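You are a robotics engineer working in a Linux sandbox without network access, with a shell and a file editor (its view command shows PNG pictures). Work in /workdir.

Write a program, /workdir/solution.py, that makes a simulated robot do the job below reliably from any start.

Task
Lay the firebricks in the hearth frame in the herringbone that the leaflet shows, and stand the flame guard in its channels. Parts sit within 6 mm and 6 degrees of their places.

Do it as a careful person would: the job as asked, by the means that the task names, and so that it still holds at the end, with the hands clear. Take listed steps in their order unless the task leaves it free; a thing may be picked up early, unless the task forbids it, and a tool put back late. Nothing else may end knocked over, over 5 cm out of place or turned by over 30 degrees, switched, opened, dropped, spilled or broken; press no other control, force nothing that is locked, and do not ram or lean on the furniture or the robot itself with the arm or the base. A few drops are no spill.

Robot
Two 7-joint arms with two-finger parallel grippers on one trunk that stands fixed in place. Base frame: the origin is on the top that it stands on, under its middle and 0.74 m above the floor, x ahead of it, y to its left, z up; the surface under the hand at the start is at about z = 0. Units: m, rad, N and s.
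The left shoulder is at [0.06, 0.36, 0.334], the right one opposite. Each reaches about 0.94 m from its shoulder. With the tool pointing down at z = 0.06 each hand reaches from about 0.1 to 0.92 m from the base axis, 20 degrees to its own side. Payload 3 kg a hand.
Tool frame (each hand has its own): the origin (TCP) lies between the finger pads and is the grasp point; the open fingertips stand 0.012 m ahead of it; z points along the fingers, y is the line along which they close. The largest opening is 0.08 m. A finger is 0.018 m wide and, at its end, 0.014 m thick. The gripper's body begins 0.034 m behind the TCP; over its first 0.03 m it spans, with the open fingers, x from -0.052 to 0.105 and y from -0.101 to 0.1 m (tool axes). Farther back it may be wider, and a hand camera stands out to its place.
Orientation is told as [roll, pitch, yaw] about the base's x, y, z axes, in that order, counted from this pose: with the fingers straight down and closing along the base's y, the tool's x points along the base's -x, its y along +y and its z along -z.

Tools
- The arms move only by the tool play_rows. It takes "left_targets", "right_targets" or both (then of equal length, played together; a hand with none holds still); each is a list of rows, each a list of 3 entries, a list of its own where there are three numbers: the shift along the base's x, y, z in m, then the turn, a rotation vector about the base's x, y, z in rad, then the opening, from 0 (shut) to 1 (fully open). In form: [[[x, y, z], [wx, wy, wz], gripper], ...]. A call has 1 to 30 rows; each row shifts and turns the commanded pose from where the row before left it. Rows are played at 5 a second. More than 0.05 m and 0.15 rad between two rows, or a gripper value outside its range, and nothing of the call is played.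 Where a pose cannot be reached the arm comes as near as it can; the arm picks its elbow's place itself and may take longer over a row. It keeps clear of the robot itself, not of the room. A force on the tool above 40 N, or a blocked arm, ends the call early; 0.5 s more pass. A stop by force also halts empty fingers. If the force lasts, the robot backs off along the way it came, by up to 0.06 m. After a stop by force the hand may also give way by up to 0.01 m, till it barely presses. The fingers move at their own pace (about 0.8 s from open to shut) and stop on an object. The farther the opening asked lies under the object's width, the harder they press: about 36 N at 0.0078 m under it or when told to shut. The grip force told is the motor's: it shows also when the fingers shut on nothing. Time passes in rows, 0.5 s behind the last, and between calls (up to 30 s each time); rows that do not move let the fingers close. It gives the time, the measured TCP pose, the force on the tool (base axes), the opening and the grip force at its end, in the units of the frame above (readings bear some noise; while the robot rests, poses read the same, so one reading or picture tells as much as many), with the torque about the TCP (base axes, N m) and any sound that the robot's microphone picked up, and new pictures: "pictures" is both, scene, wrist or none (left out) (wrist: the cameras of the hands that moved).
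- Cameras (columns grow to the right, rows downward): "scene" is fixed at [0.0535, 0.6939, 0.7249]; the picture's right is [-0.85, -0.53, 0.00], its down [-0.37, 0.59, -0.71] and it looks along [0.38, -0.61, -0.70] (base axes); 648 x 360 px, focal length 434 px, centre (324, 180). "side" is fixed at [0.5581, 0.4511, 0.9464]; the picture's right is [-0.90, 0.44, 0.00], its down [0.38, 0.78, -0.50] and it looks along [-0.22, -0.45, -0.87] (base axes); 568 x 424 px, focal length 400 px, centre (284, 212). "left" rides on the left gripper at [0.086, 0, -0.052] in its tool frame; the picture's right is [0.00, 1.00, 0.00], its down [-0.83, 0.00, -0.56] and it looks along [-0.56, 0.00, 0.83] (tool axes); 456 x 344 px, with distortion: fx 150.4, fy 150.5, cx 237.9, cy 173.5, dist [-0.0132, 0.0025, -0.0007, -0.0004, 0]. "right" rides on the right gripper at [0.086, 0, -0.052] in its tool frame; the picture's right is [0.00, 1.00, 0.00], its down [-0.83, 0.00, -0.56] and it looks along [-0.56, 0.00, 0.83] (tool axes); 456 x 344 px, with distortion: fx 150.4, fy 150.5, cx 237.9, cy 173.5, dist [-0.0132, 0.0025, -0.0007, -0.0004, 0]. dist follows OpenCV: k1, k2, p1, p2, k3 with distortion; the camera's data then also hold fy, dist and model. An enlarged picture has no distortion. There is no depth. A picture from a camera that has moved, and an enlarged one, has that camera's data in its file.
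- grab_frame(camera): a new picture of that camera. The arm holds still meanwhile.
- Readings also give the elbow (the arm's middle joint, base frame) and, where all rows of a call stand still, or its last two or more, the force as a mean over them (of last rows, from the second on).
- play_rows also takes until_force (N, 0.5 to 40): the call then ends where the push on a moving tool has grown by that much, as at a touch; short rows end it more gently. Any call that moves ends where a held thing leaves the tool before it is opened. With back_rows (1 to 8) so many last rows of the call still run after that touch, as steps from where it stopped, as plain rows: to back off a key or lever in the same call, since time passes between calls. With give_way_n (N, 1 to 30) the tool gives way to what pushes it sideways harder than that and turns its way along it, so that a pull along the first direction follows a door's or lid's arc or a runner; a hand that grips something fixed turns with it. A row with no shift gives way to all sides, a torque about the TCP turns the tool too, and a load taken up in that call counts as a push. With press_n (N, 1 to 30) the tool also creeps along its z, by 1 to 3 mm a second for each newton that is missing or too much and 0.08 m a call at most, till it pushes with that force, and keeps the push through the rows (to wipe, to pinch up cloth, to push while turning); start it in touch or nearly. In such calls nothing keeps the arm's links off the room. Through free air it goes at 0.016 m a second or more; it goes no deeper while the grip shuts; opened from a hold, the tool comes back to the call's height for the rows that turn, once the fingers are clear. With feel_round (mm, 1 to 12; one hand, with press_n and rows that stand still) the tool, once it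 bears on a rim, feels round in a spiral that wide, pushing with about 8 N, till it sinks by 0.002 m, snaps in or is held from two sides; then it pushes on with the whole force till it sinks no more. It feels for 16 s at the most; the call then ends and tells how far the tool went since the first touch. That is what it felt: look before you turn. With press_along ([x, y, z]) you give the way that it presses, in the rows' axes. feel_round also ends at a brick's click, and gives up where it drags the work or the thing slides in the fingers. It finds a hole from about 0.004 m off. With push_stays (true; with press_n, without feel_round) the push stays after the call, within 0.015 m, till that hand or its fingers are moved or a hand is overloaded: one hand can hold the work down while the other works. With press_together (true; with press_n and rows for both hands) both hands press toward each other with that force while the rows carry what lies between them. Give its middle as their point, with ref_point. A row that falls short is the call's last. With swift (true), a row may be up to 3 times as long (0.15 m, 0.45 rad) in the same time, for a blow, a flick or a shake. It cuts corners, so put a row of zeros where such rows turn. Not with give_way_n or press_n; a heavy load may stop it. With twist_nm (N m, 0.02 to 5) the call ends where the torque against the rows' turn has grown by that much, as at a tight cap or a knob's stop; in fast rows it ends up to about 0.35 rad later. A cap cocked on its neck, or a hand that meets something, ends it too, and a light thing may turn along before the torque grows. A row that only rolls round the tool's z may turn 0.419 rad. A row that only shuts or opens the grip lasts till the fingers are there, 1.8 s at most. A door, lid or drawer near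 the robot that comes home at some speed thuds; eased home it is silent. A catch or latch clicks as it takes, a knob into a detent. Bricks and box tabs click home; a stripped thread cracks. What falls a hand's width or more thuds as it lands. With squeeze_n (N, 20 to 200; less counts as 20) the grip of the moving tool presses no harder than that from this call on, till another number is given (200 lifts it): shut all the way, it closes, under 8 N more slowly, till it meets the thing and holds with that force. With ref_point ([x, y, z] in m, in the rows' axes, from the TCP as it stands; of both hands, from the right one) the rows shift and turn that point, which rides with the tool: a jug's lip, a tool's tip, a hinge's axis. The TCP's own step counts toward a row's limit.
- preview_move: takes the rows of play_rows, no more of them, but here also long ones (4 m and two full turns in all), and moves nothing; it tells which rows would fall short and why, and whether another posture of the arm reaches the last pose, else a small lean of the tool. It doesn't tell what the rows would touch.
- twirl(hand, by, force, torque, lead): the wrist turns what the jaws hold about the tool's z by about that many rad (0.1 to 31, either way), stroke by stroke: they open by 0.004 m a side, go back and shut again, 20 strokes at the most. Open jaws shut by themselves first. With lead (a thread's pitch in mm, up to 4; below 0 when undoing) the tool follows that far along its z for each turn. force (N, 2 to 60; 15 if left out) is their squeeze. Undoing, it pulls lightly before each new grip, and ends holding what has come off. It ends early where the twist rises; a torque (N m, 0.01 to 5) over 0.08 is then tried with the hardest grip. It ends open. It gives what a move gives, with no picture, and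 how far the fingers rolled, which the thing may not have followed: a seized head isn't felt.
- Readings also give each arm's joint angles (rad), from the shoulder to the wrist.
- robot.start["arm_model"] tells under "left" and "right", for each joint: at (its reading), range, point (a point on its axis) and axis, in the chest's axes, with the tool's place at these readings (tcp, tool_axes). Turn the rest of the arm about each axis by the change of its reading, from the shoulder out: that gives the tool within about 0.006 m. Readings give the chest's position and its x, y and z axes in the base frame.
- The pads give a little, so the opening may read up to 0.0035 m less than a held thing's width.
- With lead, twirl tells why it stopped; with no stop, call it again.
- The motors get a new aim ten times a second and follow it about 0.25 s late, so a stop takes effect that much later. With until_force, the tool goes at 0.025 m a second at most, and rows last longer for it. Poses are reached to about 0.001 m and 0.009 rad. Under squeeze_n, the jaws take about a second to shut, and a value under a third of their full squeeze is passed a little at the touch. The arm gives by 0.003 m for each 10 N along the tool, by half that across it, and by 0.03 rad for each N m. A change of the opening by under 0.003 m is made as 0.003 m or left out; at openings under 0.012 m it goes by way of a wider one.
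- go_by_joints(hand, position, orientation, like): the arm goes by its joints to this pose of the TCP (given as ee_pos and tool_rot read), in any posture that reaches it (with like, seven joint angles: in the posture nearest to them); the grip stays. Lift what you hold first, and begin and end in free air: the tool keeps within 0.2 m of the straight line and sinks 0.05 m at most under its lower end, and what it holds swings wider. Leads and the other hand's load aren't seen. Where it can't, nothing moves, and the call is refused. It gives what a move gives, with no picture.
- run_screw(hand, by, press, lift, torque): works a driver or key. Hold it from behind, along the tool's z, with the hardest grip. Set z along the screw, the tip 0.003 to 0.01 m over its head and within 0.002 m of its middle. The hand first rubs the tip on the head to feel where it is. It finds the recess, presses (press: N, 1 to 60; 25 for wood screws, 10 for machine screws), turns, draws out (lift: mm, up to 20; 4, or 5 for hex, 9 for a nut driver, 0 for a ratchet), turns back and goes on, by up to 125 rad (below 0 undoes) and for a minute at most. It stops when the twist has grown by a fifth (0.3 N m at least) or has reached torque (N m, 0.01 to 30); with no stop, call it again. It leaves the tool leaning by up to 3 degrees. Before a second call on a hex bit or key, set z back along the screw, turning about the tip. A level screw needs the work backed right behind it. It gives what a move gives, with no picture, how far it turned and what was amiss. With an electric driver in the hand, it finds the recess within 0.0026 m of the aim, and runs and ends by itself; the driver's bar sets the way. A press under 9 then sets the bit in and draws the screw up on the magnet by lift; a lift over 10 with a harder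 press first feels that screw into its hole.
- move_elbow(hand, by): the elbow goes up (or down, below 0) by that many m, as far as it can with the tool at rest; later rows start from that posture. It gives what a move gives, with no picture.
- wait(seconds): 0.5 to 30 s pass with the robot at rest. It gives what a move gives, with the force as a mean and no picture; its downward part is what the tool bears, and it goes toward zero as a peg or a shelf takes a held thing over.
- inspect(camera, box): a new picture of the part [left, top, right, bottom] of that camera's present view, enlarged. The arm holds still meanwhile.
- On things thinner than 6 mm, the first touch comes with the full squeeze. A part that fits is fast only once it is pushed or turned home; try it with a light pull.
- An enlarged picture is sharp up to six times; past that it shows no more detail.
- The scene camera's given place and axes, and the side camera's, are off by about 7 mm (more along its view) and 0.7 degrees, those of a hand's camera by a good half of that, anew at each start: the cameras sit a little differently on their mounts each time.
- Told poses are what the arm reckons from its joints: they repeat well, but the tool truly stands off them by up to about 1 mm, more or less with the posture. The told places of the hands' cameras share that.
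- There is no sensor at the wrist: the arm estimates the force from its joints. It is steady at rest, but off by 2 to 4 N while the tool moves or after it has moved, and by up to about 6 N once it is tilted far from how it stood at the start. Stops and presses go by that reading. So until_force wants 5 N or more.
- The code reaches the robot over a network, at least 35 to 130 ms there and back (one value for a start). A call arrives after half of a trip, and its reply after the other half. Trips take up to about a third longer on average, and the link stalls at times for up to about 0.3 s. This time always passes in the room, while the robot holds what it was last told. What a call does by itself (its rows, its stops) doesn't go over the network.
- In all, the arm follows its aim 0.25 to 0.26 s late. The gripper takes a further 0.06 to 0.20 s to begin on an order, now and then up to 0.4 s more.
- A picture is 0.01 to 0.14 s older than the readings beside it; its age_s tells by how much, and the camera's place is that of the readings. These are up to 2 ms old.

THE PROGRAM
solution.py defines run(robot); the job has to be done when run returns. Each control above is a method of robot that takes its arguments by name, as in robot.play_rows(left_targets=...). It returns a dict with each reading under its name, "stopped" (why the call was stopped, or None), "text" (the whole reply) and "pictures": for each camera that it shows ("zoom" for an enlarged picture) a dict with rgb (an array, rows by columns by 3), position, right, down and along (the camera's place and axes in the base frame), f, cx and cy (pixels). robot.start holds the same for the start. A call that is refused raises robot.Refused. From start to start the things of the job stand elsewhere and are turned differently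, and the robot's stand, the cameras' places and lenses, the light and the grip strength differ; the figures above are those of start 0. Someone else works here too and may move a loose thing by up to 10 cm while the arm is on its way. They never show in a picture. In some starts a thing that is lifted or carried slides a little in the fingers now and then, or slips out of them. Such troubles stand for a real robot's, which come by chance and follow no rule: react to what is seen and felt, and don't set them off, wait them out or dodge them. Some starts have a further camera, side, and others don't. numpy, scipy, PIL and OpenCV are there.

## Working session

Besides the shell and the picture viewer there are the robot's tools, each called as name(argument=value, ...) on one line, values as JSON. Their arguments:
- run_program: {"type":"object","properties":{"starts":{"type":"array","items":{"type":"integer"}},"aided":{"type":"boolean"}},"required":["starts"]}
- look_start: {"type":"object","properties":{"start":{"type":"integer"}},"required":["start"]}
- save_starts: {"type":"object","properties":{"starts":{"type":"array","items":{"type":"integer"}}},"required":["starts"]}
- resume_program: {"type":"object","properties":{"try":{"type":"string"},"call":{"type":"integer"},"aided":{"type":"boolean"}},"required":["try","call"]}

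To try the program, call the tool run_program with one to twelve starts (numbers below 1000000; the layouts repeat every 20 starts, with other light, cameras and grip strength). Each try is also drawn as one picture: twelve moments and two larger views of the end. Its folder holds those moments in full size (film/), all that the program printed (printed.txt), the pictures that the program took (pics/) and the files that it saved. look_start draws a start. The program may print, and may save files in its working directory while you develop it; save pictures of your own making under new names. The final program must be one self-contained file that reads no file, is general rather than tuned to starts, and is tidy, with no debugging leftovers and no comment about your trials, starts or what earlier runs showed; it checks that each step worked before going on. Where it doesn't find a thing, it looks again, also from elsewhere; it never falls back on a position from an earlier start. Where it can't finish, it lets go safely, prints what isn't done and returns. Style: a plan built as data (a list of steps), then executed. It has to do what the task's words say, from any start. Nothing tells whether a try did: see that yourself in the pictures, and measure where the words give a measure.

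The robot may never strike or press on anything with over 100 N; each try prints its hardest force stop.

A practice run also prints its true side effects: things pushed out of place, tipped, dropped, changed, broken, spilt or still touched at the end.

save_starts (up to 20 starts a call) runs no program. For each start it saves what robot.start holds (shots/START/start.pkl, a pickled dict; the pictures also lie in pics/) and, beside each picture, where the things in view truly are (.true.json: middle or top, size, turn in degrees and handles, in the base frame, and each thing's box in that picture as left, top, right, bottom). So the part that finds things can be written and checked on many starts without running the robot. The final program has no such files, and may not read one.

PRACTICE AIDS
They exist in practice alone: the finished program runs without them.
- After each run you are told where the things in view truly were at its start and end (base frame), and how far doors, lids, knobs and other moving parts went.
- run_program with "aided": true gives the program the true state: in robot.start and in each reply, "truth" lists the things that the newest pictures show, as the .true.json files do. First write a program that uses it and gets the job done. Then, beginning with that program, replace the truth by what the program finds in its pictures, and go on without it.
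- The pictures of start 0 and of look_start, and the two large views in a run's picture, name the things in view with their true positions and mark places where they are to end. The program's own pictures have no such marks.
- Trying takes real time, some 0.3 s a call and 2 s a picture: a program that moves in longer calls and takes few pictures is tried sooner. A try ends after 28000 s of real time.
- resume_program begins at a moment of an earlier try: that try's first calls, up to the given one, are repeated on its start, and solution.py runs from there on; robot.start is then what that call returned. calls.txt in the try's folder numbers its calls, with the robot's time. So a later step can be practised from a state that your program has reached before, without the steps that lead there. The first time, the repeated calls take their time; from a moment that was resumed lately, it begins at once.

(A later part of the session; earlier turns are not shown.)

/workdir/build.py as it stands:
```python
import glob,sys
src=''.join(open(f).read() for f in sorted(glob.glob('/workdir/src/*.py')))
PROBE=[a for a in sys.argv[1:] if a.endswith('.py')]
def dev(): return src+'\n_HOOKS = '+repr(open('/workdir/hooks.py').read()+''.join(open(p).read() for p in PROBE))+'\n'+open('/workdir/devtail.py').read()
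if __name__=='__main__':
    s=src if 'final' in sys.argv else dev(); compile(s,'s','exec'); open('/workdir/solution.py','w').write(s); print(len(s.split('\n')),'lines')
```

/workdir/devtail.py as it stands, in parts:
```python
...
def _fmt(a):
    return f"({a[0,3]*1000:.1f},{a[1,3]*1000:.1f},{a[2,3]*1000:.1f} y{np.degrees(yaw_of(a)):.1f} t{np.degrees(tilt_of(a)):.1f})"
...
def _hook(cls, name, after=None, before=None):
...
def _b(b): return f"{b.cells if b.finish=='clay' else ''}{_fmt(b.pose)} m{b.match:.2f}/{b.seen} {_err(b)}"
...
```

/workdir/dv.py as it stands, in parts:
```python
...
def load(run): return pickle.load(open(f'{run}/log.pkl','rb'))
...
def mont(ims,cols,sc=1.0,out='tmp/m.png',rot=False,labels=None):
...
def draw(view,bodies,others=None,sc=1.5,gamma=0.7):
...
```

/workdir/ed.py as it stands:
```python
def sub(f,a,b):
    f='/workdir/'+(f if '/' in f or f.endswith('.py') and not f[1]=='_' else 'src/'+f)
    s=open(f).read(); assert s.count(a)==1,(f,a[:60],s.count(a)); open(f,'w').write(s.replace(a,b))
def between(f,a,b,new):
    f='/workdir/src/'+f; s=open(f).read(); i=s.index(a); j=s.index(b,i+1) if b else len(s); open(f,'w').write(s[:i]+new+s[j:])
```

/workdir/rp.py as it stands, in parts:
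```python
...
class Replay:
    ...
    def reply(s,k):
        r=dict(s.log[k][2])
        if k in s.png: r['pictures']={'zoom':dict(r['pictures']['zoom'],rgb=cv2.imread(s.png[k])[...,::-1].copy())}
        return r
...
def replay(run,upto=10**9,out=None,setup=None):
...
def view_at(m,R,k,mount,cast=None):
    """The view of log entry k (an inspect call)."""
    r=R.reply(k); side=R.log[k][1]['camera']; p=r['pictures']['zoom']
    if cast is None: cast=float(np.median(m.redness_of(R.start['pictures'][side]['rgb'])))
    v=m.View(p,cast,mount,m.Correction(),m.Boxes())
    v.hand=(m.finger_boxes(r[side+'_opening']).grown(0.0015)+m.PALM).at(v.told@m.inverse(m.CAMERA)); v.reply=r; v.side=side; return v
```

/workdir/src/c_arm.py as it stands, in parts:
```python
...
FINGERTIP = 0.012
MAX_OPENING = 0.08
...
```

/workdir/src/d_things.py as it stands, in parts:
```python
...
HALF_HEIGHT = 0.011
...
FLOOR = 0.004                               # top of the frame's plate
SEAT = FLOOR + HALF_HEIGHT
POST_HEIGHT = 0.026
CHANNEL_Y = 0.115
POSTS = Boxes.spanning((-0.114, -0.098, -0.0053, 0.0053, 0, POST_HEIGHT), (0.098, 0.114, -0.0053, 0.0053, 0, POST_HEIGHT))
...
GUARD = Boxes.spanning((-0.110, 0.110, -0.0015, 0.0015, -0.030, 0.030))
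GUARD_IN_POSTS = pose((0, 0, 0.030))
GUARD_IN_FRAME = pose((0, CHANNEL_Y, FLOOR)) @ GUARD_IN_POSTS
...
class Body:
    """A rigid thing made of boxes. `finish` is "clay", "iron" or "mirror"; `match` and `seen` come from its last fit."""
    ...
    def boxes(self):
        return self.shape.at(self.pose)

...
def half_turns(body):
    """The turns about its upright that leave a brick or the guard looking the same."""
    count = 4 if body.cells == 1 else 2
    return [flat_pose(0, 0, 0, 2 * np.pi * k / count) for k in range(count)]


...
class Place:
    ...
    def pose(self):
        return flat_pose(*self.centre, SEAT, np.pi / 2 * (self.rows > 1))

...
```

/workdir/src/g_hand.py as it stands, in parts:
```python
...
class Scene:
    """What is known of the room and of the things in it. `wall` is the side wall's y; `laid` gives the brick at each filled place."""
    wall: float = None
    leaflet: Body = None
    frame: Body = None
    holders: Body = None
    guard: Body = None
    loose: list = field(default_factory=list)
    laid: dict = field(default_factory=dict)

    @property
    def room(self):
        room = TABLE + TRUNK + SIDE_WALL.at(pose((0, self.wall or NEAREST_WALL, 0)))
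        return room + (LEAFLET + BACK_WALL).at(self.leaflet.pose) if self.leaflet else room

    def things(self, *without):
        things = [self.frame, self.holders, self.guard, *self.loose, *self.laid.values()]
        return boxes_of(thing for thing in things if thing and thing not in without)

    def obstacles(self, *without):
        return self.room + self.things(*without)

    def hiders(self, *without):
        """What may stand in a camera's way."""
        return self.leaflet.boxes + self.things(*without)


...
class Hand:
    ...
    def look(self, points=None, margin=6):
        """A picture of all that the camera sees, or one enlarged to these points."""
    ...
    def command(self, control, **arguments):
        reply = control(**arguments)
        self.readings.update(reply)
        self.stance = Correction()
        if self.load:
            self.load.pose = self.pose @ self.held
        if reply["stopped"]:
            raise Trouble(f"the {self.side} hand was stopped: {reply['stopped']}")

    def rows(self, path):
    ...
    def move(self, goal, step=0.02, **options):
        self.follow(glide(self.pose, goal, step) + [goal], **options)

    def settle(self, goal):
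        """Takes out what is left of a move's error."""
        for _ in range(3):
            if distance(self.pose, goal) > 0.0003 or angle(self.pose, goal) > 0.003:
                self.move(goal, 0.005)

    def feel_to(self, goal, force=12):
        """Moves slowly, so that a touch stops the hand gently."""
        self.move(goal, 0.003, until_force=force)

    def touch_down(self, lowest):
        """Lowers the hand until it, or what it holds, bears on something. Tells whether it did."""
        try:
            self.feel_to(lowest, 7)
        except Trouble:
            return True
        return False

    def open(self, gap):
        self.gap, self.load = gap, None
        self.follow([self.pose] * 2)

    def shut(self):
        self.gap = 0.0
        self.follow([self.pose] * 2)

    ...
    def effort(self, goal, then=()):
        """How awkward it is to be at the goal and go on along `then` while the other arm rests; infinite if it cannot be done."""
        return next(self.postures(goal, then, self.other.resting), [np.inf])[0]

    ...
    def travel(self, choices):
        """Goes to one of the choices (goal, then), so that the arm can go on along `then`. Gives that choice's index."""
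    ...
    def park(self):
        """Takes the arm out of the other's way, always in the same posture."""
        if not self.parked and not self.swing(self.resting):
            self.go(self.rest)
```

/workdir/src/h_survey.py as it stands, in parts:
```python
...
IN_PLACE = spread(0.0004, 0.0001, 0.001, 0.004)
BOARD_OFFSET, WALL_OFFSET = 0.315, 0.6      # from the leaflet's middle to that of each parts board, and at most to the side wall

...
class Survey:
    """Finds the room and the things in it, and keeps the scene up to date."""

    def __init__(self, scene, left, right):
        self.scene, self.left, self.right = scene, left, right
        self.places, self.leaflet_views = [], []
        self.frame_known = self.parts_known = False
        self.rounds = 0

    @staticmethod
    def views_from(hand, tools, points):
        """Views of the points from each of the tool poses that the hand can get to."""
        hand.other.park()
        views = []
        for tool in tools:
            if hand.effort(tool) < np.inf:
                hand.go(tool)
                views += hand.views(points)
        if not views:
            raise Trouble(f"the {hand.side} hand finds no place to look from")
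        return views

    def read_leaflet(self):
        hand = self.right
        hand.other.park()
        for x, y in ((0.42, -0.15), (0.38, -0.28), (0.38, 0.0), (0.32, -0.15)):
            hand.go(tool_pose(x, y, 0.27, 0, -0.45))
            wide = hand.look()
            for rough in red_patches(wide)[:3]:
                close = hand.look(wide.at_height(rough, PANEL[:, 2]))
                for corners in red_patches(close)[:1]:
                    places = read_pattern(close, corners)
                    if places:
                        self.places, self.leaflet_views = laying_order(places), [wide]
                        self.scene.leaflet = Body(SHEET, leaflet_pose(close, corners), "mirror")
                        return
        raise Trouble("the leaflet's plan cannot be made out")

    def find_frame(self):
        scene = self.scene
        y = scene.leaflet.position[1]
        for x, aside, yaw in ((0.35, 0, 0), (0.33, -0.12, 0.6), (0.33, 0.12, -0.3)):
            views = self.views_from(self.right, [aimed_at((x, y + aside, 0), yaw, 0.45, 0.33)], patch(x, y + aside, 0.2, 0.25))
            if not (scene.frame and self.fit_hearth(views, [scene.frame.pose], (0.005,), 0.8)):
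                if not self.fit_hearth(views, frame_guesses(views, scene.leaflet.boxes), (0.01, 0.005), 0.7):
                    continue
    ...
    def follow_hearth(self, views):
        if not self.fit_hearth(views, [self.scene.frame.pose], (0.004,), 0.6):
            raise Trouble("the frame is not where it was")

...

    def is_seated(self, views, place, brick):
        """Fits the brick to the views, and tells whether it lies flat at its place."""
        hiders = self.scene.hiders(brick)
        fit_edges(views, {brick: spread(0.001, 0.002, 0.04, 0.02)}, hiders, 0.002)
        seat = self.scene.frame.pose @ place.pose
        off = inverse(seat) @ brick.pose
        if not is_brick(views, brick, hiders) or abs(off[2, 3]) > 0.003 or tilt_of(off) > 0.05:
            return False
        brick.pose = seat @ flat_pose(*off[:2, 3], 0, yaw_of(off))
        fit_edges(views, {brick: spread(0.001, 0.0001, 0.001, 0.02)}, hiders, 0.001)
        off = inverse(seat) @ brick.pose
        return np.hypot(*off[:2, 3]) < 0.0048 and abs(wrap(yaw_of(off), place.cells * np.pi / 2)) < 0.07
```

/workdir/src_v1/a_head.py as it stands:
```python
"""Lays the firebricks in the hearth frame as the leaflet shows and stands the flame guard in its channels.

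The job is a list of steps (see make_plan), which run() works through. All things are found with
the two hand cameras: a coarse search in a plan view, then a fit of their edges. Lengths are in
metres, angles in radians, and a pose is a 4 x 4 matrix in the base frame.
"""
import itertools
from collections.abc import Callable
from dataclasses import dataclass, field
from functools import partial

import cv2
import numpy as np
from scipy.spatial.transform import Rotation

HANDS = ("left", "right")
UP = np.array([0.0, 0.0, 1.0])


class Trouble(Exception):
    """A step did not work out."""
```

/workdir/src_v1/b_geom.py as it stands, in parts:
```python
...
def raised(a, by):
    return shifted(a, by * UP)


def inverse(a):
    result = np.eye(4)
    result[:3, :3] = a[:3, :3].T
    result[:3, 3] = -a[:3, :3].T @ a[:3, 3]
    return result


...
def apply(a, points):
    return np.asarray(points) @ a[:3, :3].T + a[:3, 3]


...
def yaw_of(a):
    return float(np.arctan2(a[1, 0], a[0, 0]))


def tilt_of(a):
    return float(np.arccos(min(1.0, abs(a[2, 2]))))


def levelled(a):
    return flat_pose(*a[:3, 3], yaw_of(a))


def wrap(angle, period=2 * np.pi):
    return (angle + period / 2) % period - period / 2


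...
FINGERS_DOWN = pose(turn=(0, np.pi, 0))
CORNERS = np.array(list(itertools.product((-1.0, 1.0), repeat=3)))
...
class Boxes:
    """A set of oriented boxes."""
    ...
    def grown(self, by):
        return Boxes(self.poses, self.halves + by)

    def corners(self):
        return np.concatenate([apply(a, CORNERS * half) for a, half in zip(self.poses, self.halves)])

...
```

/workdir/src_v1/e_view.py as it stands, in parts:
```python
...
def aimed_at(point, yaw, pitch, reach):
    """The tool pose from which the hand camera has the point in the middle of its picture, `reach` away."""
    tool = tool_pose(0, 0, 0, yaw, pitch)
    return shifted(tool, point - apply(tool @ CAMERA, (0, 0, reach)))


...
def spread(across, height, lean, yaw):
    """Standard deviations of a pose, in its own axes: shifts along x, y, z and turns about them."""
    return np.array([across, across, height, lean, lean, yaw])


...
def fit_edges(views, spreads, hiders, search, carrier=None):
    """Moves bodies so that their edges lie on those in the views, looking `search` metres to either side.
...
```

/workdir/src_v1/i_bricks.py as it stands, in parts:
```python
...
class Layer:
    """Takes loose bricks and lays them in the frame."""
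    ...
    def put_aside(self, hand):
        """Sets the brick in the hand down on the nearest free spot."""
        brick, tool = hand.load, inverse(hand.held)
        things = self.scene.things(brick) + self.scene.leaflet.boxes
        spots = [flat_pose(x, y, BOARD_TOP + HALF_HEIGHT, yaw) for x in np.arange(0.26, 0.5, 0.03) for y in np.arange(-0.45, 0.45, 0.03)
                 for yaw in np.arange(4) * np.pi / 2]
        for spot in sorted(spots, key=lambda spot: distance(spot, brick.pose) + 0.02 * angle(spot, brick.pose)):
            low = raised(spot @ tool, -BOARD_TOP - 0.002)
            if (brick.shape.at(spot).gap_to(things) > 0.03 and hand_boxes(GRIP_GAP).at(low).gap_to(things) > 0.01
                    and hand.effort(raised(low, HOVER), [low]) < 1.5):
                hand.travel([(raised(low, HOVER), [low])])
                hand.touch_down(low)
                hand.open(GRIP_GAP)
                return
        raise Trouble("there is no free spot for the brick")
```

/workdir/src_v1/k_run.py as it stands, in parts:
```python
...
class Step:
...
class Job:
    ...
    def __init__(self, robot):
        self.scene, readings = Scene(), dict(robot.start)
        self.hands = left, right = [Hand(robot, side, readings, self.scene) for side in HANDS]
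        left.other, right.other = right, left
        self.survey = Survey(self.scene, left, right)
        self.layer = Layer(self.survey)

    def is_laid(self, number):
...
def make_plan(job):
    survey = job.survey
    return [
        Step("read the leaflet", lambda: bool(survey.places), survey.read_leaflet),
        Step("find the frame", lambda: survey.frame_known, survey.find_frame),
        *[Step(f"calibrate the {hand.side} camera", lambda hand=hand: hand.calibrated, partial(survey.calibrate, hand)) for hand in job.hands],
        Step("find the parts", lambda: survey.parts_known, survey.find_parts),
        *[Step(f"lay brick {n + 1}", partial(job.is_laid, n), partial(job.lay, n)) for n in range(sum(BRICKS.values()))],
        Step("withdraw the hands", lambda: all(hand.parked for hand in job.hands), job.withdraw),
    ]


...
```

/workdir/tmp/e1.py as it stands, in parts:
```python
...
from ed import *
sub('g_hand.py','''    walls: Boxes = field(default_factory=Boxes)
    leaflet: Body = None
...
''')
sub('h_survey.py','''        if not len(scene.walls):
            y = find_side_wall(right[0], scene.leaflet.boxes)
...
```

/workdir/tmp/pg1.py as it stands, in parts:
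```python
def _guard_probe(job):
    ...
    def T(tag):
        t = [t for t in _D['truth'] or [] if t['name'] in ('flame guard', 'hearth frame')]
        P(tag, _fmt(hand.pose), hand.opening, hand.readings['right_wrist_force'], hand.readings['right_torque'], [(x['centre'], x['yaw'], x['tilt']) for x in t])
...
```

View /workdir/tmp/m.png

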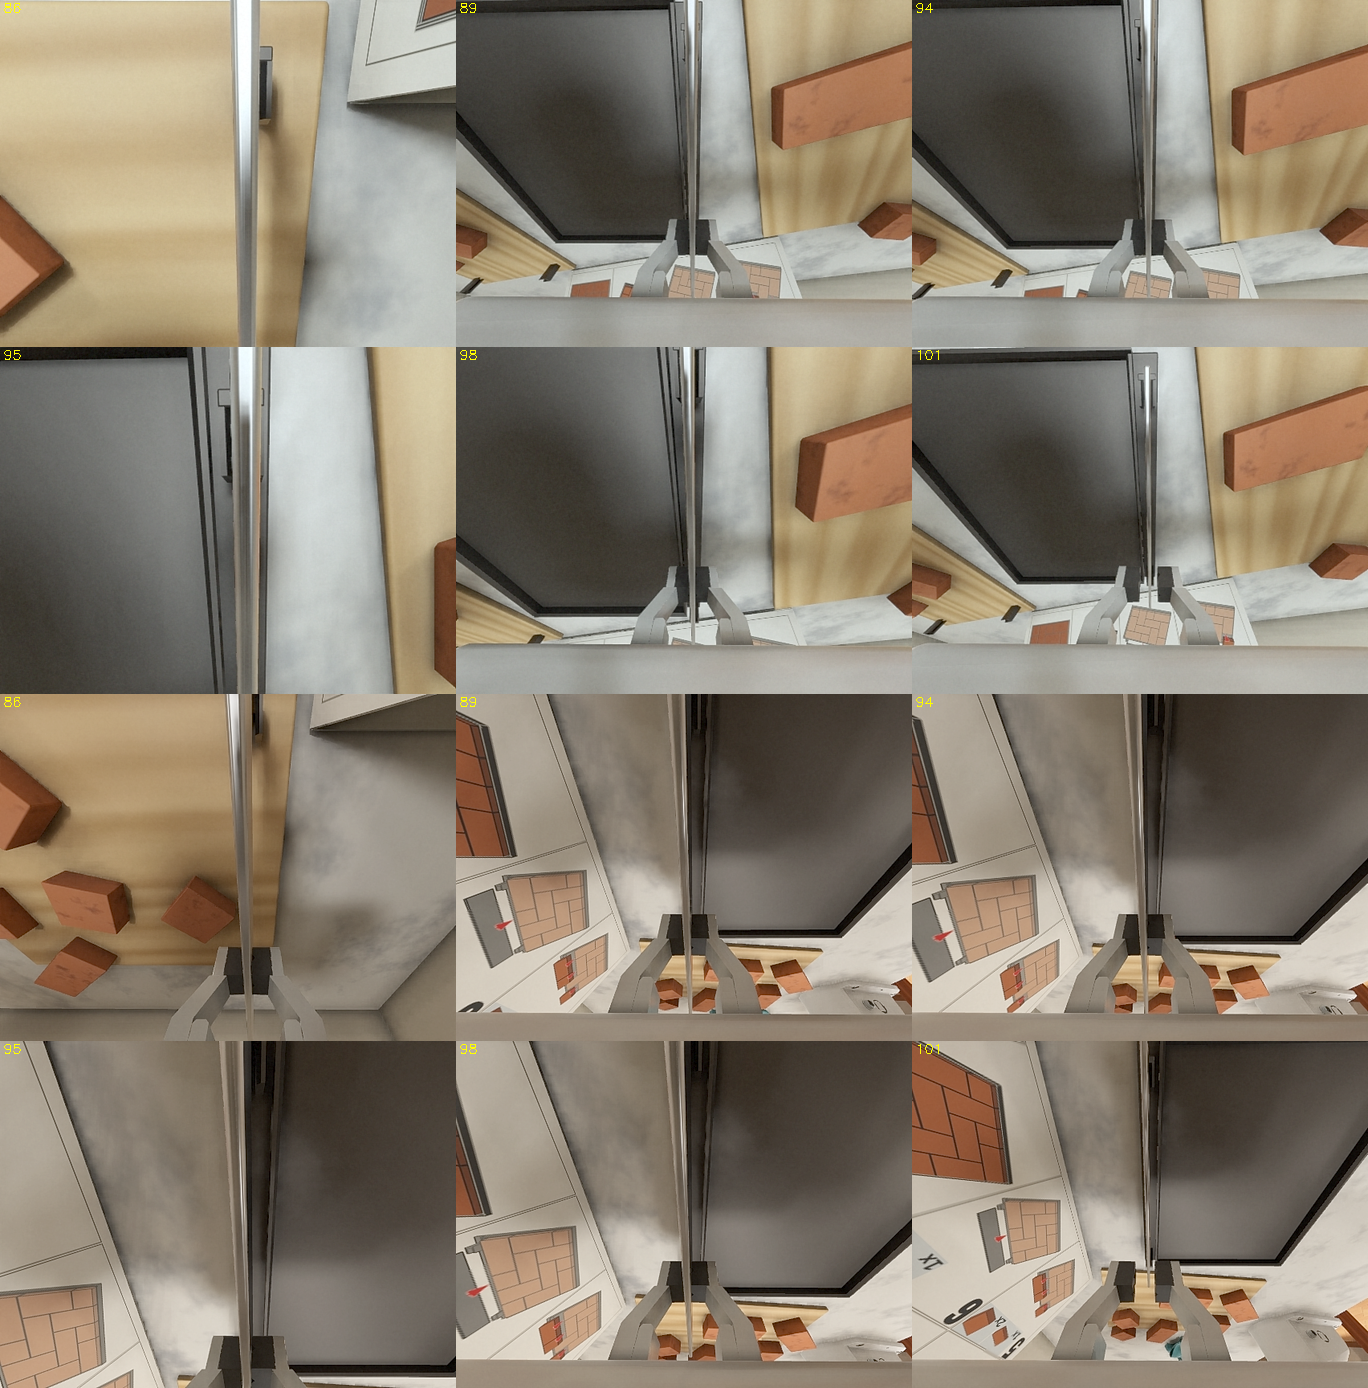

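```bash
cd /workdir && cat > tmp/t32.py <<'E'
import sys; sys.path.insert(0,'.')
from rp import *
ims=[]
for run in ('runs/013_start9','runs/013_start11'):
    m,J=replay(run,62); globals().update({k:v for k,v in m.__dict__.items() if not k.startswith('_')})
    R=Replay(run); h=J.hands[1]; ks=[k for k in sorted(R.png) if k>=62]
    V={k:view_at(m,R,k,h.mount) for k in ks}
    def err(b,k):
        t=[t for t in R.log[k][2]['truth'] if t['name']=='flame guard'][0]
        return f"{(b.position-t['centre'])*1000} {wrap(np.degrees(yaw_of(b.pose))-t['yaw'],180):.2f} tilt {np.degrees(tilt_of(b.pose)):.1f}/{t['tilt']} m{b.match:.2f}/{b.seen}"
    for name,sel in (('side',ks[:3]),('all3',ks[:9]),('hover',ks[9:11])):
        g=Body(GUARD,J.scene.guard.pose.copy(),'mirror'); ho=Body(POSTS,g.pose@inverse(GUARD_IN_POSTS),'iron')
        views=[V[k] for k in sel]
        for s in (0.005,0.002):
            fit_edges(views,{ho:spread(0.003,0.0002,0.001,0.015),g:np.array([0.0007,0.0003,0.0002,0.01,0.001,0.002])},Boxes(),s,ho)
        print(run,name,sel,'guard',err(g,sel[0]),'holders',(ho.position-g.position)*1000,f'{ho.match:.2f}/{ho.seen}')
        if name!='all3': ims+= [draw(V[k],[g,ho],sc=1.0) for k in (sel[0],sel[-1])][:2 if name=='hover' else 1]
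    sel=ks[-4:]; views=[V[k] for k in sel]
    g=Body(GUARD,J.scene.frame.pose@GUARD_IN_FRAME,'mirror')
    for s in (0.004,0.002): fit_edges(views,{g:np.array([0.002,0.002,0.004,0.02,0.04,0.01])},J.scene.frame.boxes,s)
    print('end',err(g,sel[0])); ims+=[draw(V[k],[g],J.scene.frame.boxes,sc=1.0) for k in (sel[0],sel[1],sel[3])]
mont(ims,3,1.0)
E
python tmp/t32.py
```

```text
DIVERGED at 61 go_by_joints preview_moveTraceback (most recent call last):
  File "/workdir/tmp/t32.py", line 6, in <module>
    R=Replay(run); h=J.hands[1]; ks=[k for k in sorted(R.png) if k>=62]
  File "/workdir/rp.py", line 11, in __init__
    s.start,s.log=pickle.load(open(f'{run}/log.pkl','rb')); s.k=0; s.upto=upto
                              ~~~~^^^^^^^^^^^^^^^^^^^^^^^
FileNotFoundError: [Errno 2] No such file or directory: '<function run at 0x7f3a1aa83ec0>/log.pkl'
```

```bash
cd /workdir && sed -i 's/for run in/for rn in/; s/replay(run,62)/replay(rn,61)/; s/Replay(run)/Replay(rn)/; s/print(run,/print(rn,/' tmp/t32.py && python tmp/t32.py
```

```text
Traceback (most recent call last):
  File "/workdir/tmp/t32.py", line 7, in <module>
    V={k:view_at(m,R,k,h.mount) for k in ks}
         ~~~~~~~^^^^^^^^^^^^^^^
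  File "/workdir/rp.py", line 43, in view_at
    v.hand=(m.finger_boxes(r[side+'_opening']).grown(0.0015)+m.PALM).at(v.told@m.inverse(m.CAMERA)); v.reply=r; v.side=side; return v
                           ~^^^^^^^^^^^^^^^^^
KeyError: 'right_opening'
```

```bash
cd /workdir && sed -i "s/if k>=62\]/if k>=62 and R.log[k][1]['camera']=='right']/" tmp/t32.py && python - <<'E'
import sys; sys.path.insert(0,'.')
from rp import *
R=Replay('runs/013_start9'); print([k for k in R.log[64][2]], R.log[64][0])
E
sed -i "s/r\[side+'_opening'\]/next(c[2][side+'_opening'] for c in R.log[k::-1] if side+'_opening' in c[2] and not isinstance(c[2],str))/" rp.py; python tmp/t32.py
```

```text
['stopped', 'text', '2.19 times; it has an f, cx and cy of its own', 'truth', 'pictures'] inspect
runs/013_start9 side [64, 65, 66] guard [-0.8 -0.2 -0.4] -0.49 tilt 0.1/0 m0.97/334 holders [ -0.5  -0.  -29.8] 0.99/106
runs/013_start9 all3 [64, 65, 66, 69, 70, 71, 74, 75, 76] guard [-0.7 -0.3 -0.5] -0.45 tilt 0.1/0 m0.98/921 holders [ -0.5  -0.1 -29.7] 0.99/307
runs/013_start9 hover [79, 80] guard [-0.2 12.9  0. ] -0.38 tilt 0.9/0 m0.95/136 holders [  0.5  -0.  -30. ] 0.53/83
end [ 0.6 -0.6 -0.9] -0.10 tilt 0.3/0 m0.95/119
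runs/013_start11 side [64, 65, 66] guard [ 0.1 -0.9 -0.8] 0.03 tilt 0.2/0 m0.97/334 holders [ -0.5  -0.  -29.6] 1.00/106
runs/013_start11 all3 [64, 65, 66, 69, 70, 71, 74, 75, 76] guard [ 0.1 -0.8 -0.9] 0.02 tilt 0.2/0 m0.98/933 holders [ -0.4  -0.  -29.7] 0.99/300
runs/013_start11 hover [79, 80] guard [-0.7  1.5  0. ] 0.08 tilt 1.0/0 m0.96/144 holders [ -0.5  -0.  -30. ] 0.68/68
end [  0.4  -1.4 -14.9] 0.45 tilt 1.5/7 m0.77/81
```

View /workdir/tmp/m.png

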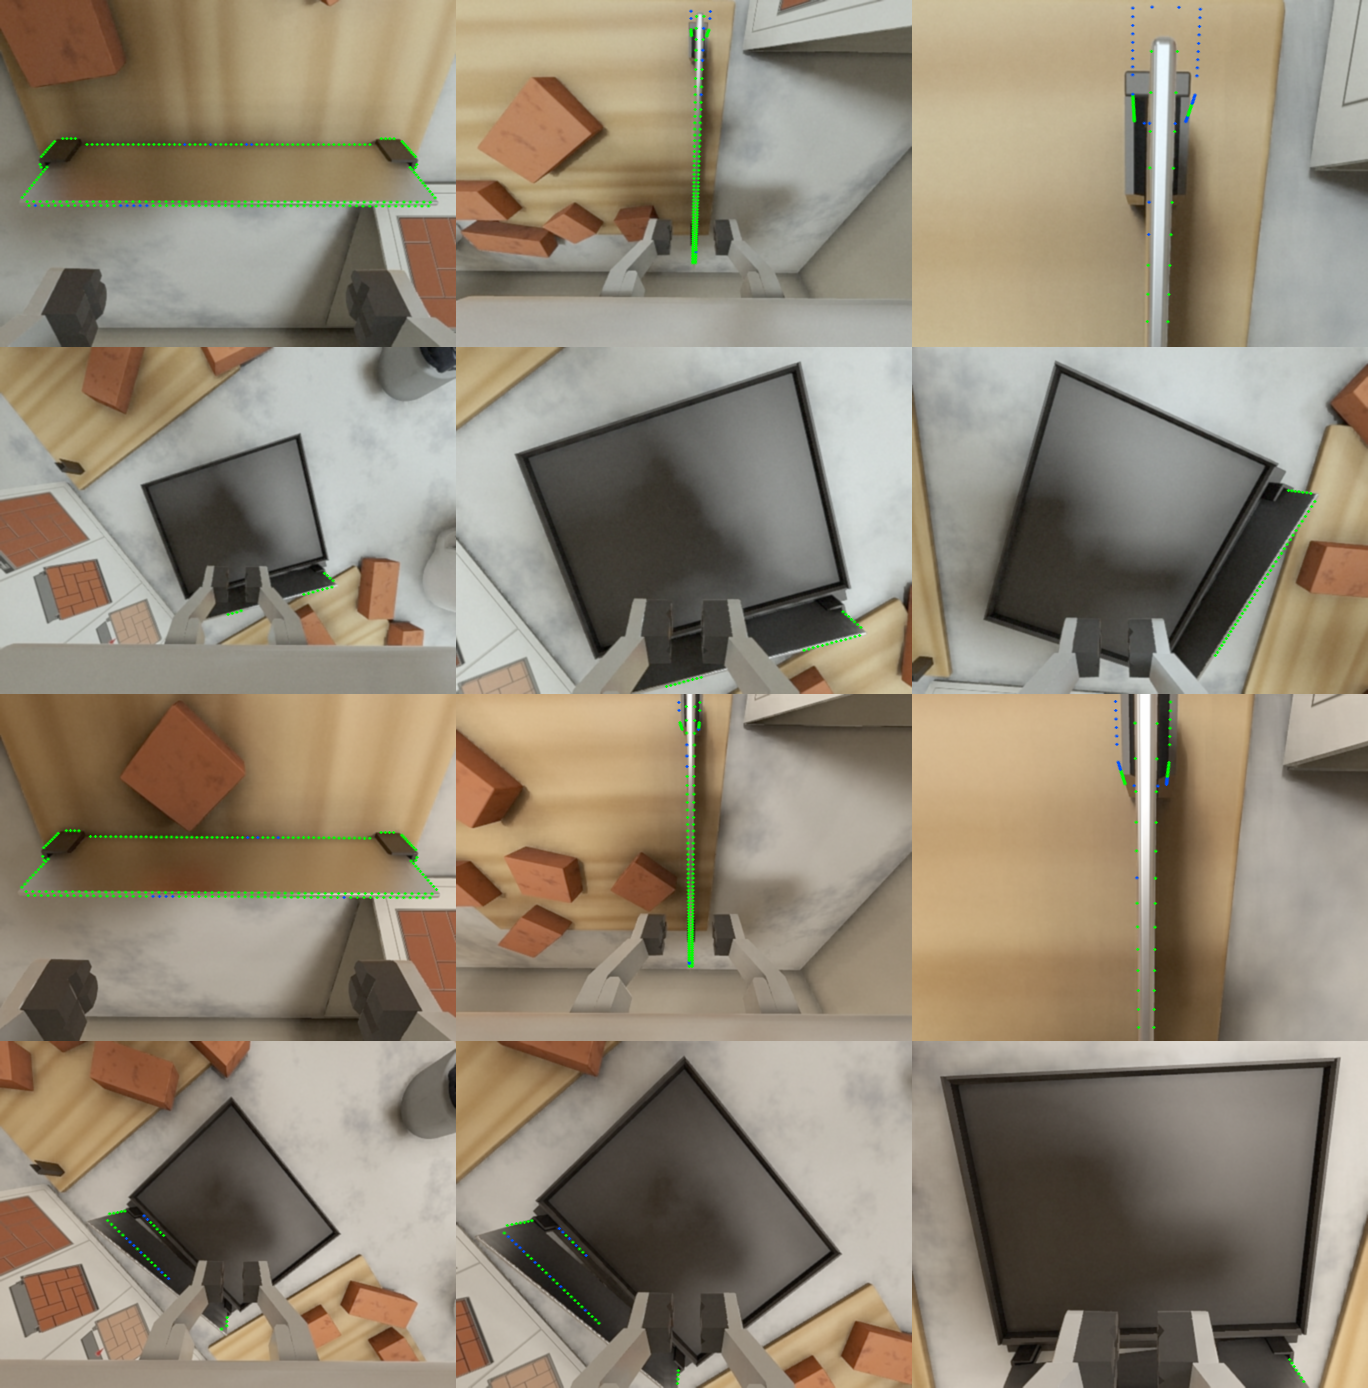

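```bash
cd /workdir && cat > src/j_guard.py <<'E'
# ---------------------------------------------------------------------------------- standing the guard

GUARD_GAP = 0.024                           # the opening round the guard
GUARD_GRIP = pose((0, 0, 0.007 + FINGERTIP)) @ FINGERS_DOWN     # the tool's pose in the guard's frame
LOW_CORNER = pose(GUARD.halves[0] * (1, 0, -1))
SLANT = 0.05                                # with which the guard goes into the first channel
ON_BRICKS = pose((0, CHANNEL_Y - 0.04, SEAT + HALF_HEIGHT)) @ GUARD_IN_POSTS


class Fitter:
    """Takes the flame guard and stands it in the frame's channels."""

    def __init__(self, survey):
        self.survey, self.scene, self.hands = survey, survey.scene, (survey.left, survey.right)

    def stand(self):
        hand = min(self.hands, key=lambda hand: sum(min(hand.effort(*way) for way in self.ways_to(at, GUARD_GRIP)) for at in (
            self.scene.guard.pose, self.scene.frame.pose @ GUARD_IN_FRAME)))
        self.take(hand)
        self.bring(hand)

    def ways_to(self, at, tool):
        """For both ways round, a pose above that of the tool with the guard at `at`, and the way down."""
        return [(raised(at @ turn @ tool, 0.04), [at @ turn @ tool]) for turn in half_turns(self.scene.guard)]

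    def take(self, hand):
        guard = self.scene.guard
        self.survey.measure_guard(hand)
        hand.gap = GUARD_GAP
        guard.pose = levelled(guard.pose)
        ways = self.ways_to(guard.pose, GUARD_GRIP)
        above, (grip,) = ways[hand.travel(ways)]
        hand.settle(raised(grip, 0.028))
        hand.feel_to(grip)
        hand.settle(grip)
        hand.shut()
        if not 0.0015 < hand.opening < 0.005:
            raise Trouble("the fingers have not closed on the guard")
        hand.load, hand.held = guard, inverse(GUARD_GRIP)
        hand.feel_to(above, 20)

    def bring(self, hand):
        scene, guard = self.scene, hand.load
        turn = half_turns(guard)[hand.travel(self.ways_to(scene.frame.pose @ GUARD_IN_FRAME, inverse(hand.held)))]
        for attempt in range(4):
            self.survey.follow_hearth(hand.views(scene.frame.boxes.corners()))
            self.square(hand, scene.frame.pose @ ON_BRICKS @ turn)
            seat = scene.frame.pose @ GUARD_IN_FRAME @ turn
            try:
                self.let_in(hand, seat, half_turns(guard)[attempt % 2])
                break
            except Trouble:
                if not hand.load:
                    raise
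                hand.feel_to(raised(seat @ inverse(hand.held), 0.04), 20)
        else:
            raise Trouble("the guard does not go into its channels")
        hand.open(GUARD_GAP)
        guard.pose = seat
        hand.move(raised(hand.pose, 0.04), 0.01)
        if not self.survey.guard_stands(hand):
            raise Trouble("the guard does not stand in its channels")

    @staticmethod
    def square(hand, rest):
        """Presses the guard's lower edge on the bricks. That levels it in the fingers and tells how far it sticks out."""
        tool = rest @ inverse(hand.held)
        hand.move(raised(tool, 0.016))
        hand.settle(raised(tool, 0.014))
        if not hand.touch(raised(tool, -0.006), 14):
            raise Trouble("the guard is not in the fingers as it should be")
        sunk = hand.pose[2, 3] - tool[2, 3]
        hand.held = inverse(raised(tool, sunk)) @ rest
        hand.move(raised(tool, sunk + 0.008), 0.005)

    @staticmethod
    def let_in(hand, seat, end):
        """Dips one corner into its channel, slides it up to the channel's end and then lowers the other one."""
        def tool(short, height, slant):
            return seat @ end @ LOW_CORNER @ pose((-short, 0, height), (0, slant, 0)) @ inverse(end @ LOW_CORNER) @ inverse(hand.held)

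        dipped = POST_HEIGHT - 0.008
        hand.move(tool(0.005, POST_HEIGHT + 0.006, SLANT), 0.01)
        hand.settle(tool(0.005, POST_HEIGHT + 0.004, SLANT))
        hand.feel_to(tool(0.005, dipped, SLANT), 7)
        hand.touch(tool(-0.005, dipped, SLANT), 7, 0.0005)
        short = (inverse(seat @ end)[:3, :3] @ (tool(0, dipped, SLANT) - hand.pose)[:3, 3])[0] + 0.0008
        hand.settle(tool(short, dipped, SLANT))
        hand.feel_to(tool(short, dipped - 0.002, 0), 8)
        hand.touch(tool(short, -0.002, 0), 8)
        if hand.pose[2, 3] > tool(short, 0.004, 0)[2, 3]:
            raise Trouble("the guard sticks")


E
cat > tmp/e2.py <<'E'
import sys; sys.path.insert(0,'.')
from ed import *
between('g_hand.py','    def touch_down(','    def open(','''    def touch(self, farthest, force=7, step=0.002):
        """Moves until the hand, or what it holds, bears on something. Tells whether it did."""
        try:
            self.move(farthest, step, until_force=force)
        except Touch:
            return True
        return False

''')
sub('g_hand.py','''        if reply["stopped"]:
            raise Trouble(f"the {self.side} hand was stopped: {reply['stopped']}")
''','''        stopped = reply["stopped"] or ""
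        if self.load and ("left the tool" in stopped or self.opening < 0.001):
            self.load = None
            raise Trouble(f"the {self.side} hand has lost what it held")
        if stopped:
            raise (Touch if "force" in stopped else Trouble)(f"the {self.side} hand was {stopped}")
''')
sub('a_head.py','''    """A step did not work out."""
''','''    """A step did not work out."""


class Touch(Trouble):
    """A move was ended by a force."""
''')
sub('i_bricks.py','hand.touch_down(low)','hand.touch(low)')
sub('h_survey.py','''    def is_seated(''','''    @staticmethod
    def guard_views(hand, guard):
        """Views of the standing guard's face and of its two ends."""
        hand.other.park()
        hand.gap = MAX_OPENING
        hand.travel([(aimed_at(guard.position, yaw_of(guard.pose) + side * (np.pi / 2 + aside), pitch, 0.2), ())
                     for side in (-1, 1) for aside, pitch in ((0, 0), (0.25, 0.2), (-0.25, 0.2))])
        ends = [apply(guard.pose, CORNERS * (0.02, 0.02, 0.03) + (side * 0.105, 0, 0)) for side in (-1, 1)]
        return [hand.look(points) for points in (guard.boxes.grown(0.01).corners(), *ends)]

    def measure_guard(self, hand):
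        """Finds exactly where the guard stands in its holders."""
        guard, holders = self.scene.guard, self.scene.holders
        views = self.guard_views(hand, guard)
        for search in (0.008, 0.003):
            fit_edges(views, {holders: spread(0.004, 0.0003, 0.001, 0.02), guard: IN_POSTS}, self.scene.hiders(guard, holders), search, holders)
        if min(guard.match, holders.match) < 0.75:
            raise Trouble("the guard is not where it was")

    def guard_stands(self, hand):
        """Looks whether the guard stands in the frame's channels."""
        scene, guard = self.scene, self.scene.guard
        views = self.guard_views(hand, guard)
        fit_edges(views, {guard: spread(0.0015, 0.001, 0.01, 0.005)}, scene.hiders(guard), 0.003)
        off = inverse(scene.frame.pose @ GUARD_IN_FRAME) @ guard.pose
        scene.guard_stands = guard.match > 0.8 and np.linalg.norm(off[:3, 3]) < 0.004 and tilt_of(off) < 0.05
        return scene.guard_stands

    def is_seated(''')
sub('h_survey.py','''BOARD_OFFSET, WALL''','''IN_POSTS = np.array([0.0007, 0.0003, 0.0002, 0.01, 0.001, 0.002])
BOARD_OFFSET, WALL''')
sub('g_hand.py','''    loose: list = field''','''    guard_stands: bool = False
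    loose: list = field''')
sub('k_run.py','''        self.layer = Layer(self.survey)
''','''        self.layer, self.fitter = Layer(self.survey), Fitter(self.survey)
''')
sub('k_run.py','''        Step("withdraw''','''        Step("stand the guard", lambda: job.scene.guard_stands, job.fitter.stand),
        Step("withdraw''')
open('hooks.py','a').write('''_hook(Survey, 'measure_guard', lambda r, s, h: f"{_b(s.scene.guard)} holders {s.scene.holders.match:.2f}")
_hook(Survey, 'guard_stands', lambda r, s, h: f"{r} off {_fmt(inverse(s.scene.frame.pose @ GUARD_IN_FRAME) @ s.scene.guard.pose)} {_b(s.scene.guard)}")
_hook(Fitter, 'take', lambda r, s, h: f"{h.side} {h.opening} {_b(s.scene.guard)} q{h.joints}")
_hook(Fitter, 'square', lambda r, h, rest: f"{_fmt(inverse(h.held))} {_b(h.load)}")
_hook(Fitter, 'let_in', lambda r, h, seat, end: f"{_fmt(inverse(seat) @ h.load.pose)} {_b(h.load)}")
_hook(Hand, 'touch', lambda r, h, *a: f"{r} short {(h.pose[:3,3]-a[0][:3,3])*1000} F{h.readings[h.side+'_wrist_force']} {h.load and _b(h.load)}")
''')
open('tmp/pg2.py','w').write('''
ON_BRICKS = pose((0, CHANNEL_Y - 0.04, FLOOR)) @ GUARD_IN_POSTS
def _sq(hand, rest, f=Fitter.square):
    hand.move(raised(rest @ inverse(hand.held), 0.035)); f(hand, rest); hand.move(raised(hand.pose, 0.025))
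Fitter.square = staticmethod(_sq)
_mp = make_plan
def make_plan(job):
    p = _mp(job); p[-2].tries = 1
    return p[:5] + p[-2:]
''')
E
python tmp/e2.py && python build.py tmp/pg2.py
```

```text
1752 lines
```

run_program(starts=[11,8,18,3], aided=true)

```text
start 11: the program ran to its end; ended at 138 s after 110 calls; force stops 0; side effects: none; picture: runs/014_start11/film.png
truly, at the start (base frame, m): hearth frame middle [0.343, -0.041, 0.015], turned -85.0 degrees; long firebrick middle [0.284, -0.486, 0.019], turned 40.0 degrees; square firebrick middle [0.361, -0.381, 0.019], turned -15.0 degrees; long firebrick middle [0.328, -0.273, 0.019], turned -54.0 degrees; square firebrick middle [0.46, -0.39, 0.019], turned -133.0 degrees; long firebrick middle [0.226, -0.394, 0.019], turned 1.0 degrees; long firebrick middle [0.216, -0.257, 0.019], turned -78.0 degrees; long firebrick middle [0.36, 0.192, 0.019], turned -3.0 degrees; long firebrick middle [0.387, 0.369, 0.019], turned 71.0 degrees; long firebrick middle [0.234, 0.215, 0.019], turned -52.0 degrees; square firebrick middle [0.48, 0.297, 0.019], turned -152.0 degrees; square firebrick middle [0.489, 0.382, 0.019], turned 42.0 degrees; long firebrick middle [0.257, 0.331, 0.019], turned -92.0 degrees; flame guard middle [0.51, -0.365, 0.038], turned -90.0 degrees; firebrick hearth leaflet middle [0.641, -0.05, 0.133], turned -90.0 degrees; parts board middle [0.375, -0.365, 0.017], turned -90.0 degrees
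truly, at the end (base frame, m): hearth frame middle [0.343, -0.041, 0.015], turned -85.0 degrees; long firebrick middle [0.284, -0.486, 0.019], turned 40.0 degrees; square firebrick middle [0.361, -0.381, 0.019], turned -15.0 degrees; long firebrick middle [0.328, -0.273, 0.019], turned -54.0 degrees; square firebrick middle [0.46, -0.39, 0.019], turned -133.0 degrees; long firebrick middle [0.226, -0.394, 0.019], turned 1.0 degrees; long firebrick middle [0.216, -0.257, 0.019], turned -78.0 degrees; long firebrick middle [0.36, 0.192, 0.019], turned -3.0 degrees; long firebrick middle [0.387, 0.369, 0.019], turned 71.0 degrees; long firebrick middle [0.234, 0.215, 0.019], turned -52.0 degrees; square firebrick middle [0.48, 0.297, 0.019], turned -152.0 degrees; square firebrick middle [0.489, 0.382, 0.019], turned 42.0 degrees; long firebrick middle [0.257, 0.331, 0.019], turned -92.0 degrees; flame guard middle [0.449, -0.033, 0.034], turned -85.0 degrees; parts board middle [0.375, -0.365, 0.017], turned -90.0 degrees
The hearth is finished.

start 8: the program ran to its end; ended at 161 s after 128 calls; force stops 0; side effects: none; picture: runs/014_start8/film.png
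truly, at the start (base frame, m): hearth frame middle [0.35, -0.06, 0.015], turned 98.0 degrees; long firebrick middle [0.353, -0.464, 0.019], turned -26.0 degrees; square firebrick middle [0.449, -0.438, 0.019], turned -73.0 degrees; long firebrick middle [0.325, -0.297, 0.019], turned -87.0 degrees; square firebrick middle [0.411, -0.308, 0.019], turned -87.0 degrees; long firebrick middle [0.215, -0.439, 0.019], turned 139.0 degrees; long firebrick middle [0.24, -0.302, 0.019], turned -87.0 degrees; long firebrick middle [0.226, 0.356, 0.019], turned 62.0 degrees; long firebrick middle [0.544, 0.244, 0.016], turned 123.0 degrees; long firebrick middle [0.241, 0.198, 0.019], turned 34.0 degrees; square firebrick middle [0.349, 0.191, 0.019], turned -148.0 degrees; square firebrick middle [0.48, 0.377, 0.019], turned -61.0 degrees; long firebrick middle [0.331, 0.354, 0.019], turned -92.0 degrees; flame guard middle [0.493, -0.354, 0.038], turned -87.0 degrees; firebrick hearth leaflet middle [0.641, -0.05, 0.133], turned -90.0 degrees; parts board middle [0.359, -0.361, 0.017], turned -87.0 degrees
truly, at the end (base frame, m): hearth frame middle [0.349, -0.061, 0.015], turned 98.0 degrees; long firebrick middle [0.353, -0.464, 0.019], turned -26.0 degrees; square firebrick middle [0.449, -0.438, 0.019], turned -73.0 degrees; long firebrick middle [0.325, -0.297, 0.019], turned -87.0 degrees; square firebrick middle [0.411, -0.308, 0.019], turned -87.0 degrees; long firebrick middle [0.215, -0.439, 0.019], turned 139.0 degrees; long firebrick middle [0.24, -0.302, 0.019], turned -87.0 degrees; long firebrick middle [0.226, 0.356, 0.019], turned 62.0 degrees; long firebrick middle [0.544, 0.244, 0.016], turned 123.0 degrees; long firebrick middle [0.241, 0.198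, 0.019], turned 34.0 degrees; square firebrick middle [0.349, 0.191, 0.019], turned -148.0 degrees; square firebrick middle [0.48, 0.377, 0.019], turned -61.0 degrees; long firebrick middle [0.331, 0.354, 0.019], turned -92.0 degrees; flame guard middle [0.245, -0.075, 0.034], turned -82.0 degrees; parts board middle [0.359, -0.361, 0.017], turned -87.0 degrees
The hearth is finished.

start 18: the program ran to its end; ended at 48 s after 52 calls; force stops 0; side effects: none; picture: runs/014_start18/film.png
truly, at the start (base frame, m): hearth frame middle [0.385, -0.105, 0.015], turned -83.0 degrees; long firebrick middle [0.366, -0.489, 0.019], turned -88.0 degrees; square firebrick middle [0.231, -0.513, 0.019], turned -125.0 degrees; long firebrick middle [0.377, -0.332, 0.019], turned 157.0 degrees; square firebrick middle [0.434, -0.539, 0.017], turned -81.0 degrees; long firebrick middle [0.232, -0.429, 0.019], turned 0.0 degrees; long firebrick middle [0.225, -0.326, 0.019], turned -25.0 degrees; long firebrick middle [0.345, 0.149, 0.019], turned -90.0 degrees; long firebrick middle [0.394, 0.323, 0.019], turned 169.0 degrees; long firebrick middle [0.205, 0.163, 0.018], turned 4.0 degrees; square firebrick middle [0.252, 0.35, 0.018], turned -92.0 degrees; square firebrick middle [0.242, 0.271, 0.019], turned 154.0 degrees; long firebrick middle [0.503, 0.226, 0.019], turned -101.0 degrees; flame guard middle [0.485, -0.401, 0.038], turned -91.0 degrees; parts board middle [0.35, -0.398, 0.017], turned -91.0 degrees; firebrick hearth leaflet middle [0.651, -0.12, 0.133], turned -90.0 degrees
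truly, at the end (base frame, m): hearth frame middle [0.385, -0.105, 0.015], turned -83.0 degrees; long firebrick middle [0.366, -0.489, 0.019], turned -88.0 degrees; square firebrick middle [0.231, -0.513, 0.019], turned -125.0 degrees; long firebrick middle [0.377, -0.332, 0.019], turned 157.0 degrees; square firebrick middle [0.434, -0.539, 0.017], turned -81.0 degrees; long firebrick middle [0.232, -0.429, 0.019], turned 0.0 degrees; long firebrick middle [0.225, -0.326, 0.019], turned -25.0 degrees; long firebrick middle [0.345, 0.149, 0.019], turned -90.0 degrees; long firebrick middle [0.394, 0.323, 0.019], turned 169.0 degrees; long firebrick middle [0.205, 0.163, 0.018], turned 4.0 degrees; square firebrick middle [0.252, 0.35, 0.018], turned -92.0 degrees; square firebrick middle [0.242, 0.271, 0.019], turned 154.0 degrees; long firebrick middle [0.503, 0.226, 0.019], turned -101.0 degrees; flame guard middle [0.485, -0.401, 0.038], turned -91.0 degrees; firebrick hearth leaflet middle [0.651, -0.12, 0.133], turned -90.0 degrees; parts board middle [0.35, -0.398, 0.017], turned -91.0 degrees
find the parts: the right arm finds no way
find the parts: the right arm finds no way
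find the parts: the right arm finds no way
find the parts: the right arm finds no way
Not done: find the parts, stand the guard, withdraw the hands

start 3: the program ran to its end; ended at 134 s after 110 calls; force stops 0; side effects: none; picture: runs/014_start3/film.png
truly, at the start (base frame, m): hearth frame middle [0.355, -0.08, 0.015], turned 176.0 degrees; long firebrick middle [0.36, -0.503, 0.017], turned -5.0 degrees; square firebrick middle [0.43, -0.415, 0.019], turned -90.0 degrees; long firebrick middle [0.345, -0.299, 0.019], turned -90.0 degrees; square firebrick middle [0.427, -0.293, 0.019], turned -168.0 degrees; long firebrick middle [0.249, -0.411, 0.019], turned 160.0 degrees; long firebrick middle [0.216, -0.273, 0.019], turned 154.0 degrees; long firebrick middle [0.502, 0.354, 0.019], turned -121.0 degrees; long firebrick middle [0.365, 0.324, 0.019], turned -47.0 degrees; long firebrick middle [0.209, 0.212, 0.019], turned -146.0 degrees; square firebrick middle [0.42, 0.205, 0.019], turned 168.0 degrees; square firebrick middle [0.502, 0.241, 0.019], turned 27.0 degrees; long firebrick middle [0.248, 0.335, 0.019], turned -71.0 degrees; flame guard middle [0.51, -0.365, 0.038], turned -90.0 degrees; firebrick hearth leaflet middle [0.646, -0.041, 0.133], turned -91.0 degrees; parts board middle [0.375, -0.365, 0.017], turned -90.0 degrees
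truly, at the end (base frame, m): hearth frame middle [0.355, -0.08, 0.015], turned 176.0 degrees; long firebrick middle [0.36, -0.503, 0.017], turned -5.0 degrees; square firebrick middle [0.43, -0.415, 0.019], turned -90.0 degrees; long firebrick middle [0.345, -0.299, 0.019], turned -90.0 degrees; square firebrick middle [0.427, -0.293, 0.019], turned -168.0 degrees; long firebrick middle [0.249, -0.411, 0.019], turned 160.0 degrees; long firebrick middle [0.216, -0.273, 0.019], turned 154.0 degrees; long firebrick middle [0.502, 0.354, 0.019], turned -121.0 degrees; long firebrick middle [0.365, 0.324, 0.019], turned -47.0 degrees; long firebrick middle [0.209, 0.212, 0.019], turned -146.0 degrees; square firebrick middle [0.42, 0.205, 0.019], turned 168.0 degrees; square firebrick middle [0.502, 0.241, 0.019], turned 27.0 degrees; long firebrick middle [0.248, 0.335, 0.019], turned -71.0 degrees; flame guard middle [0.348, -0.186, 0.034], turned -4.0 degrees; parts board middle [0.375, -0.365, 0.017], turned -90.0 degrees
The hearth is finished.
```

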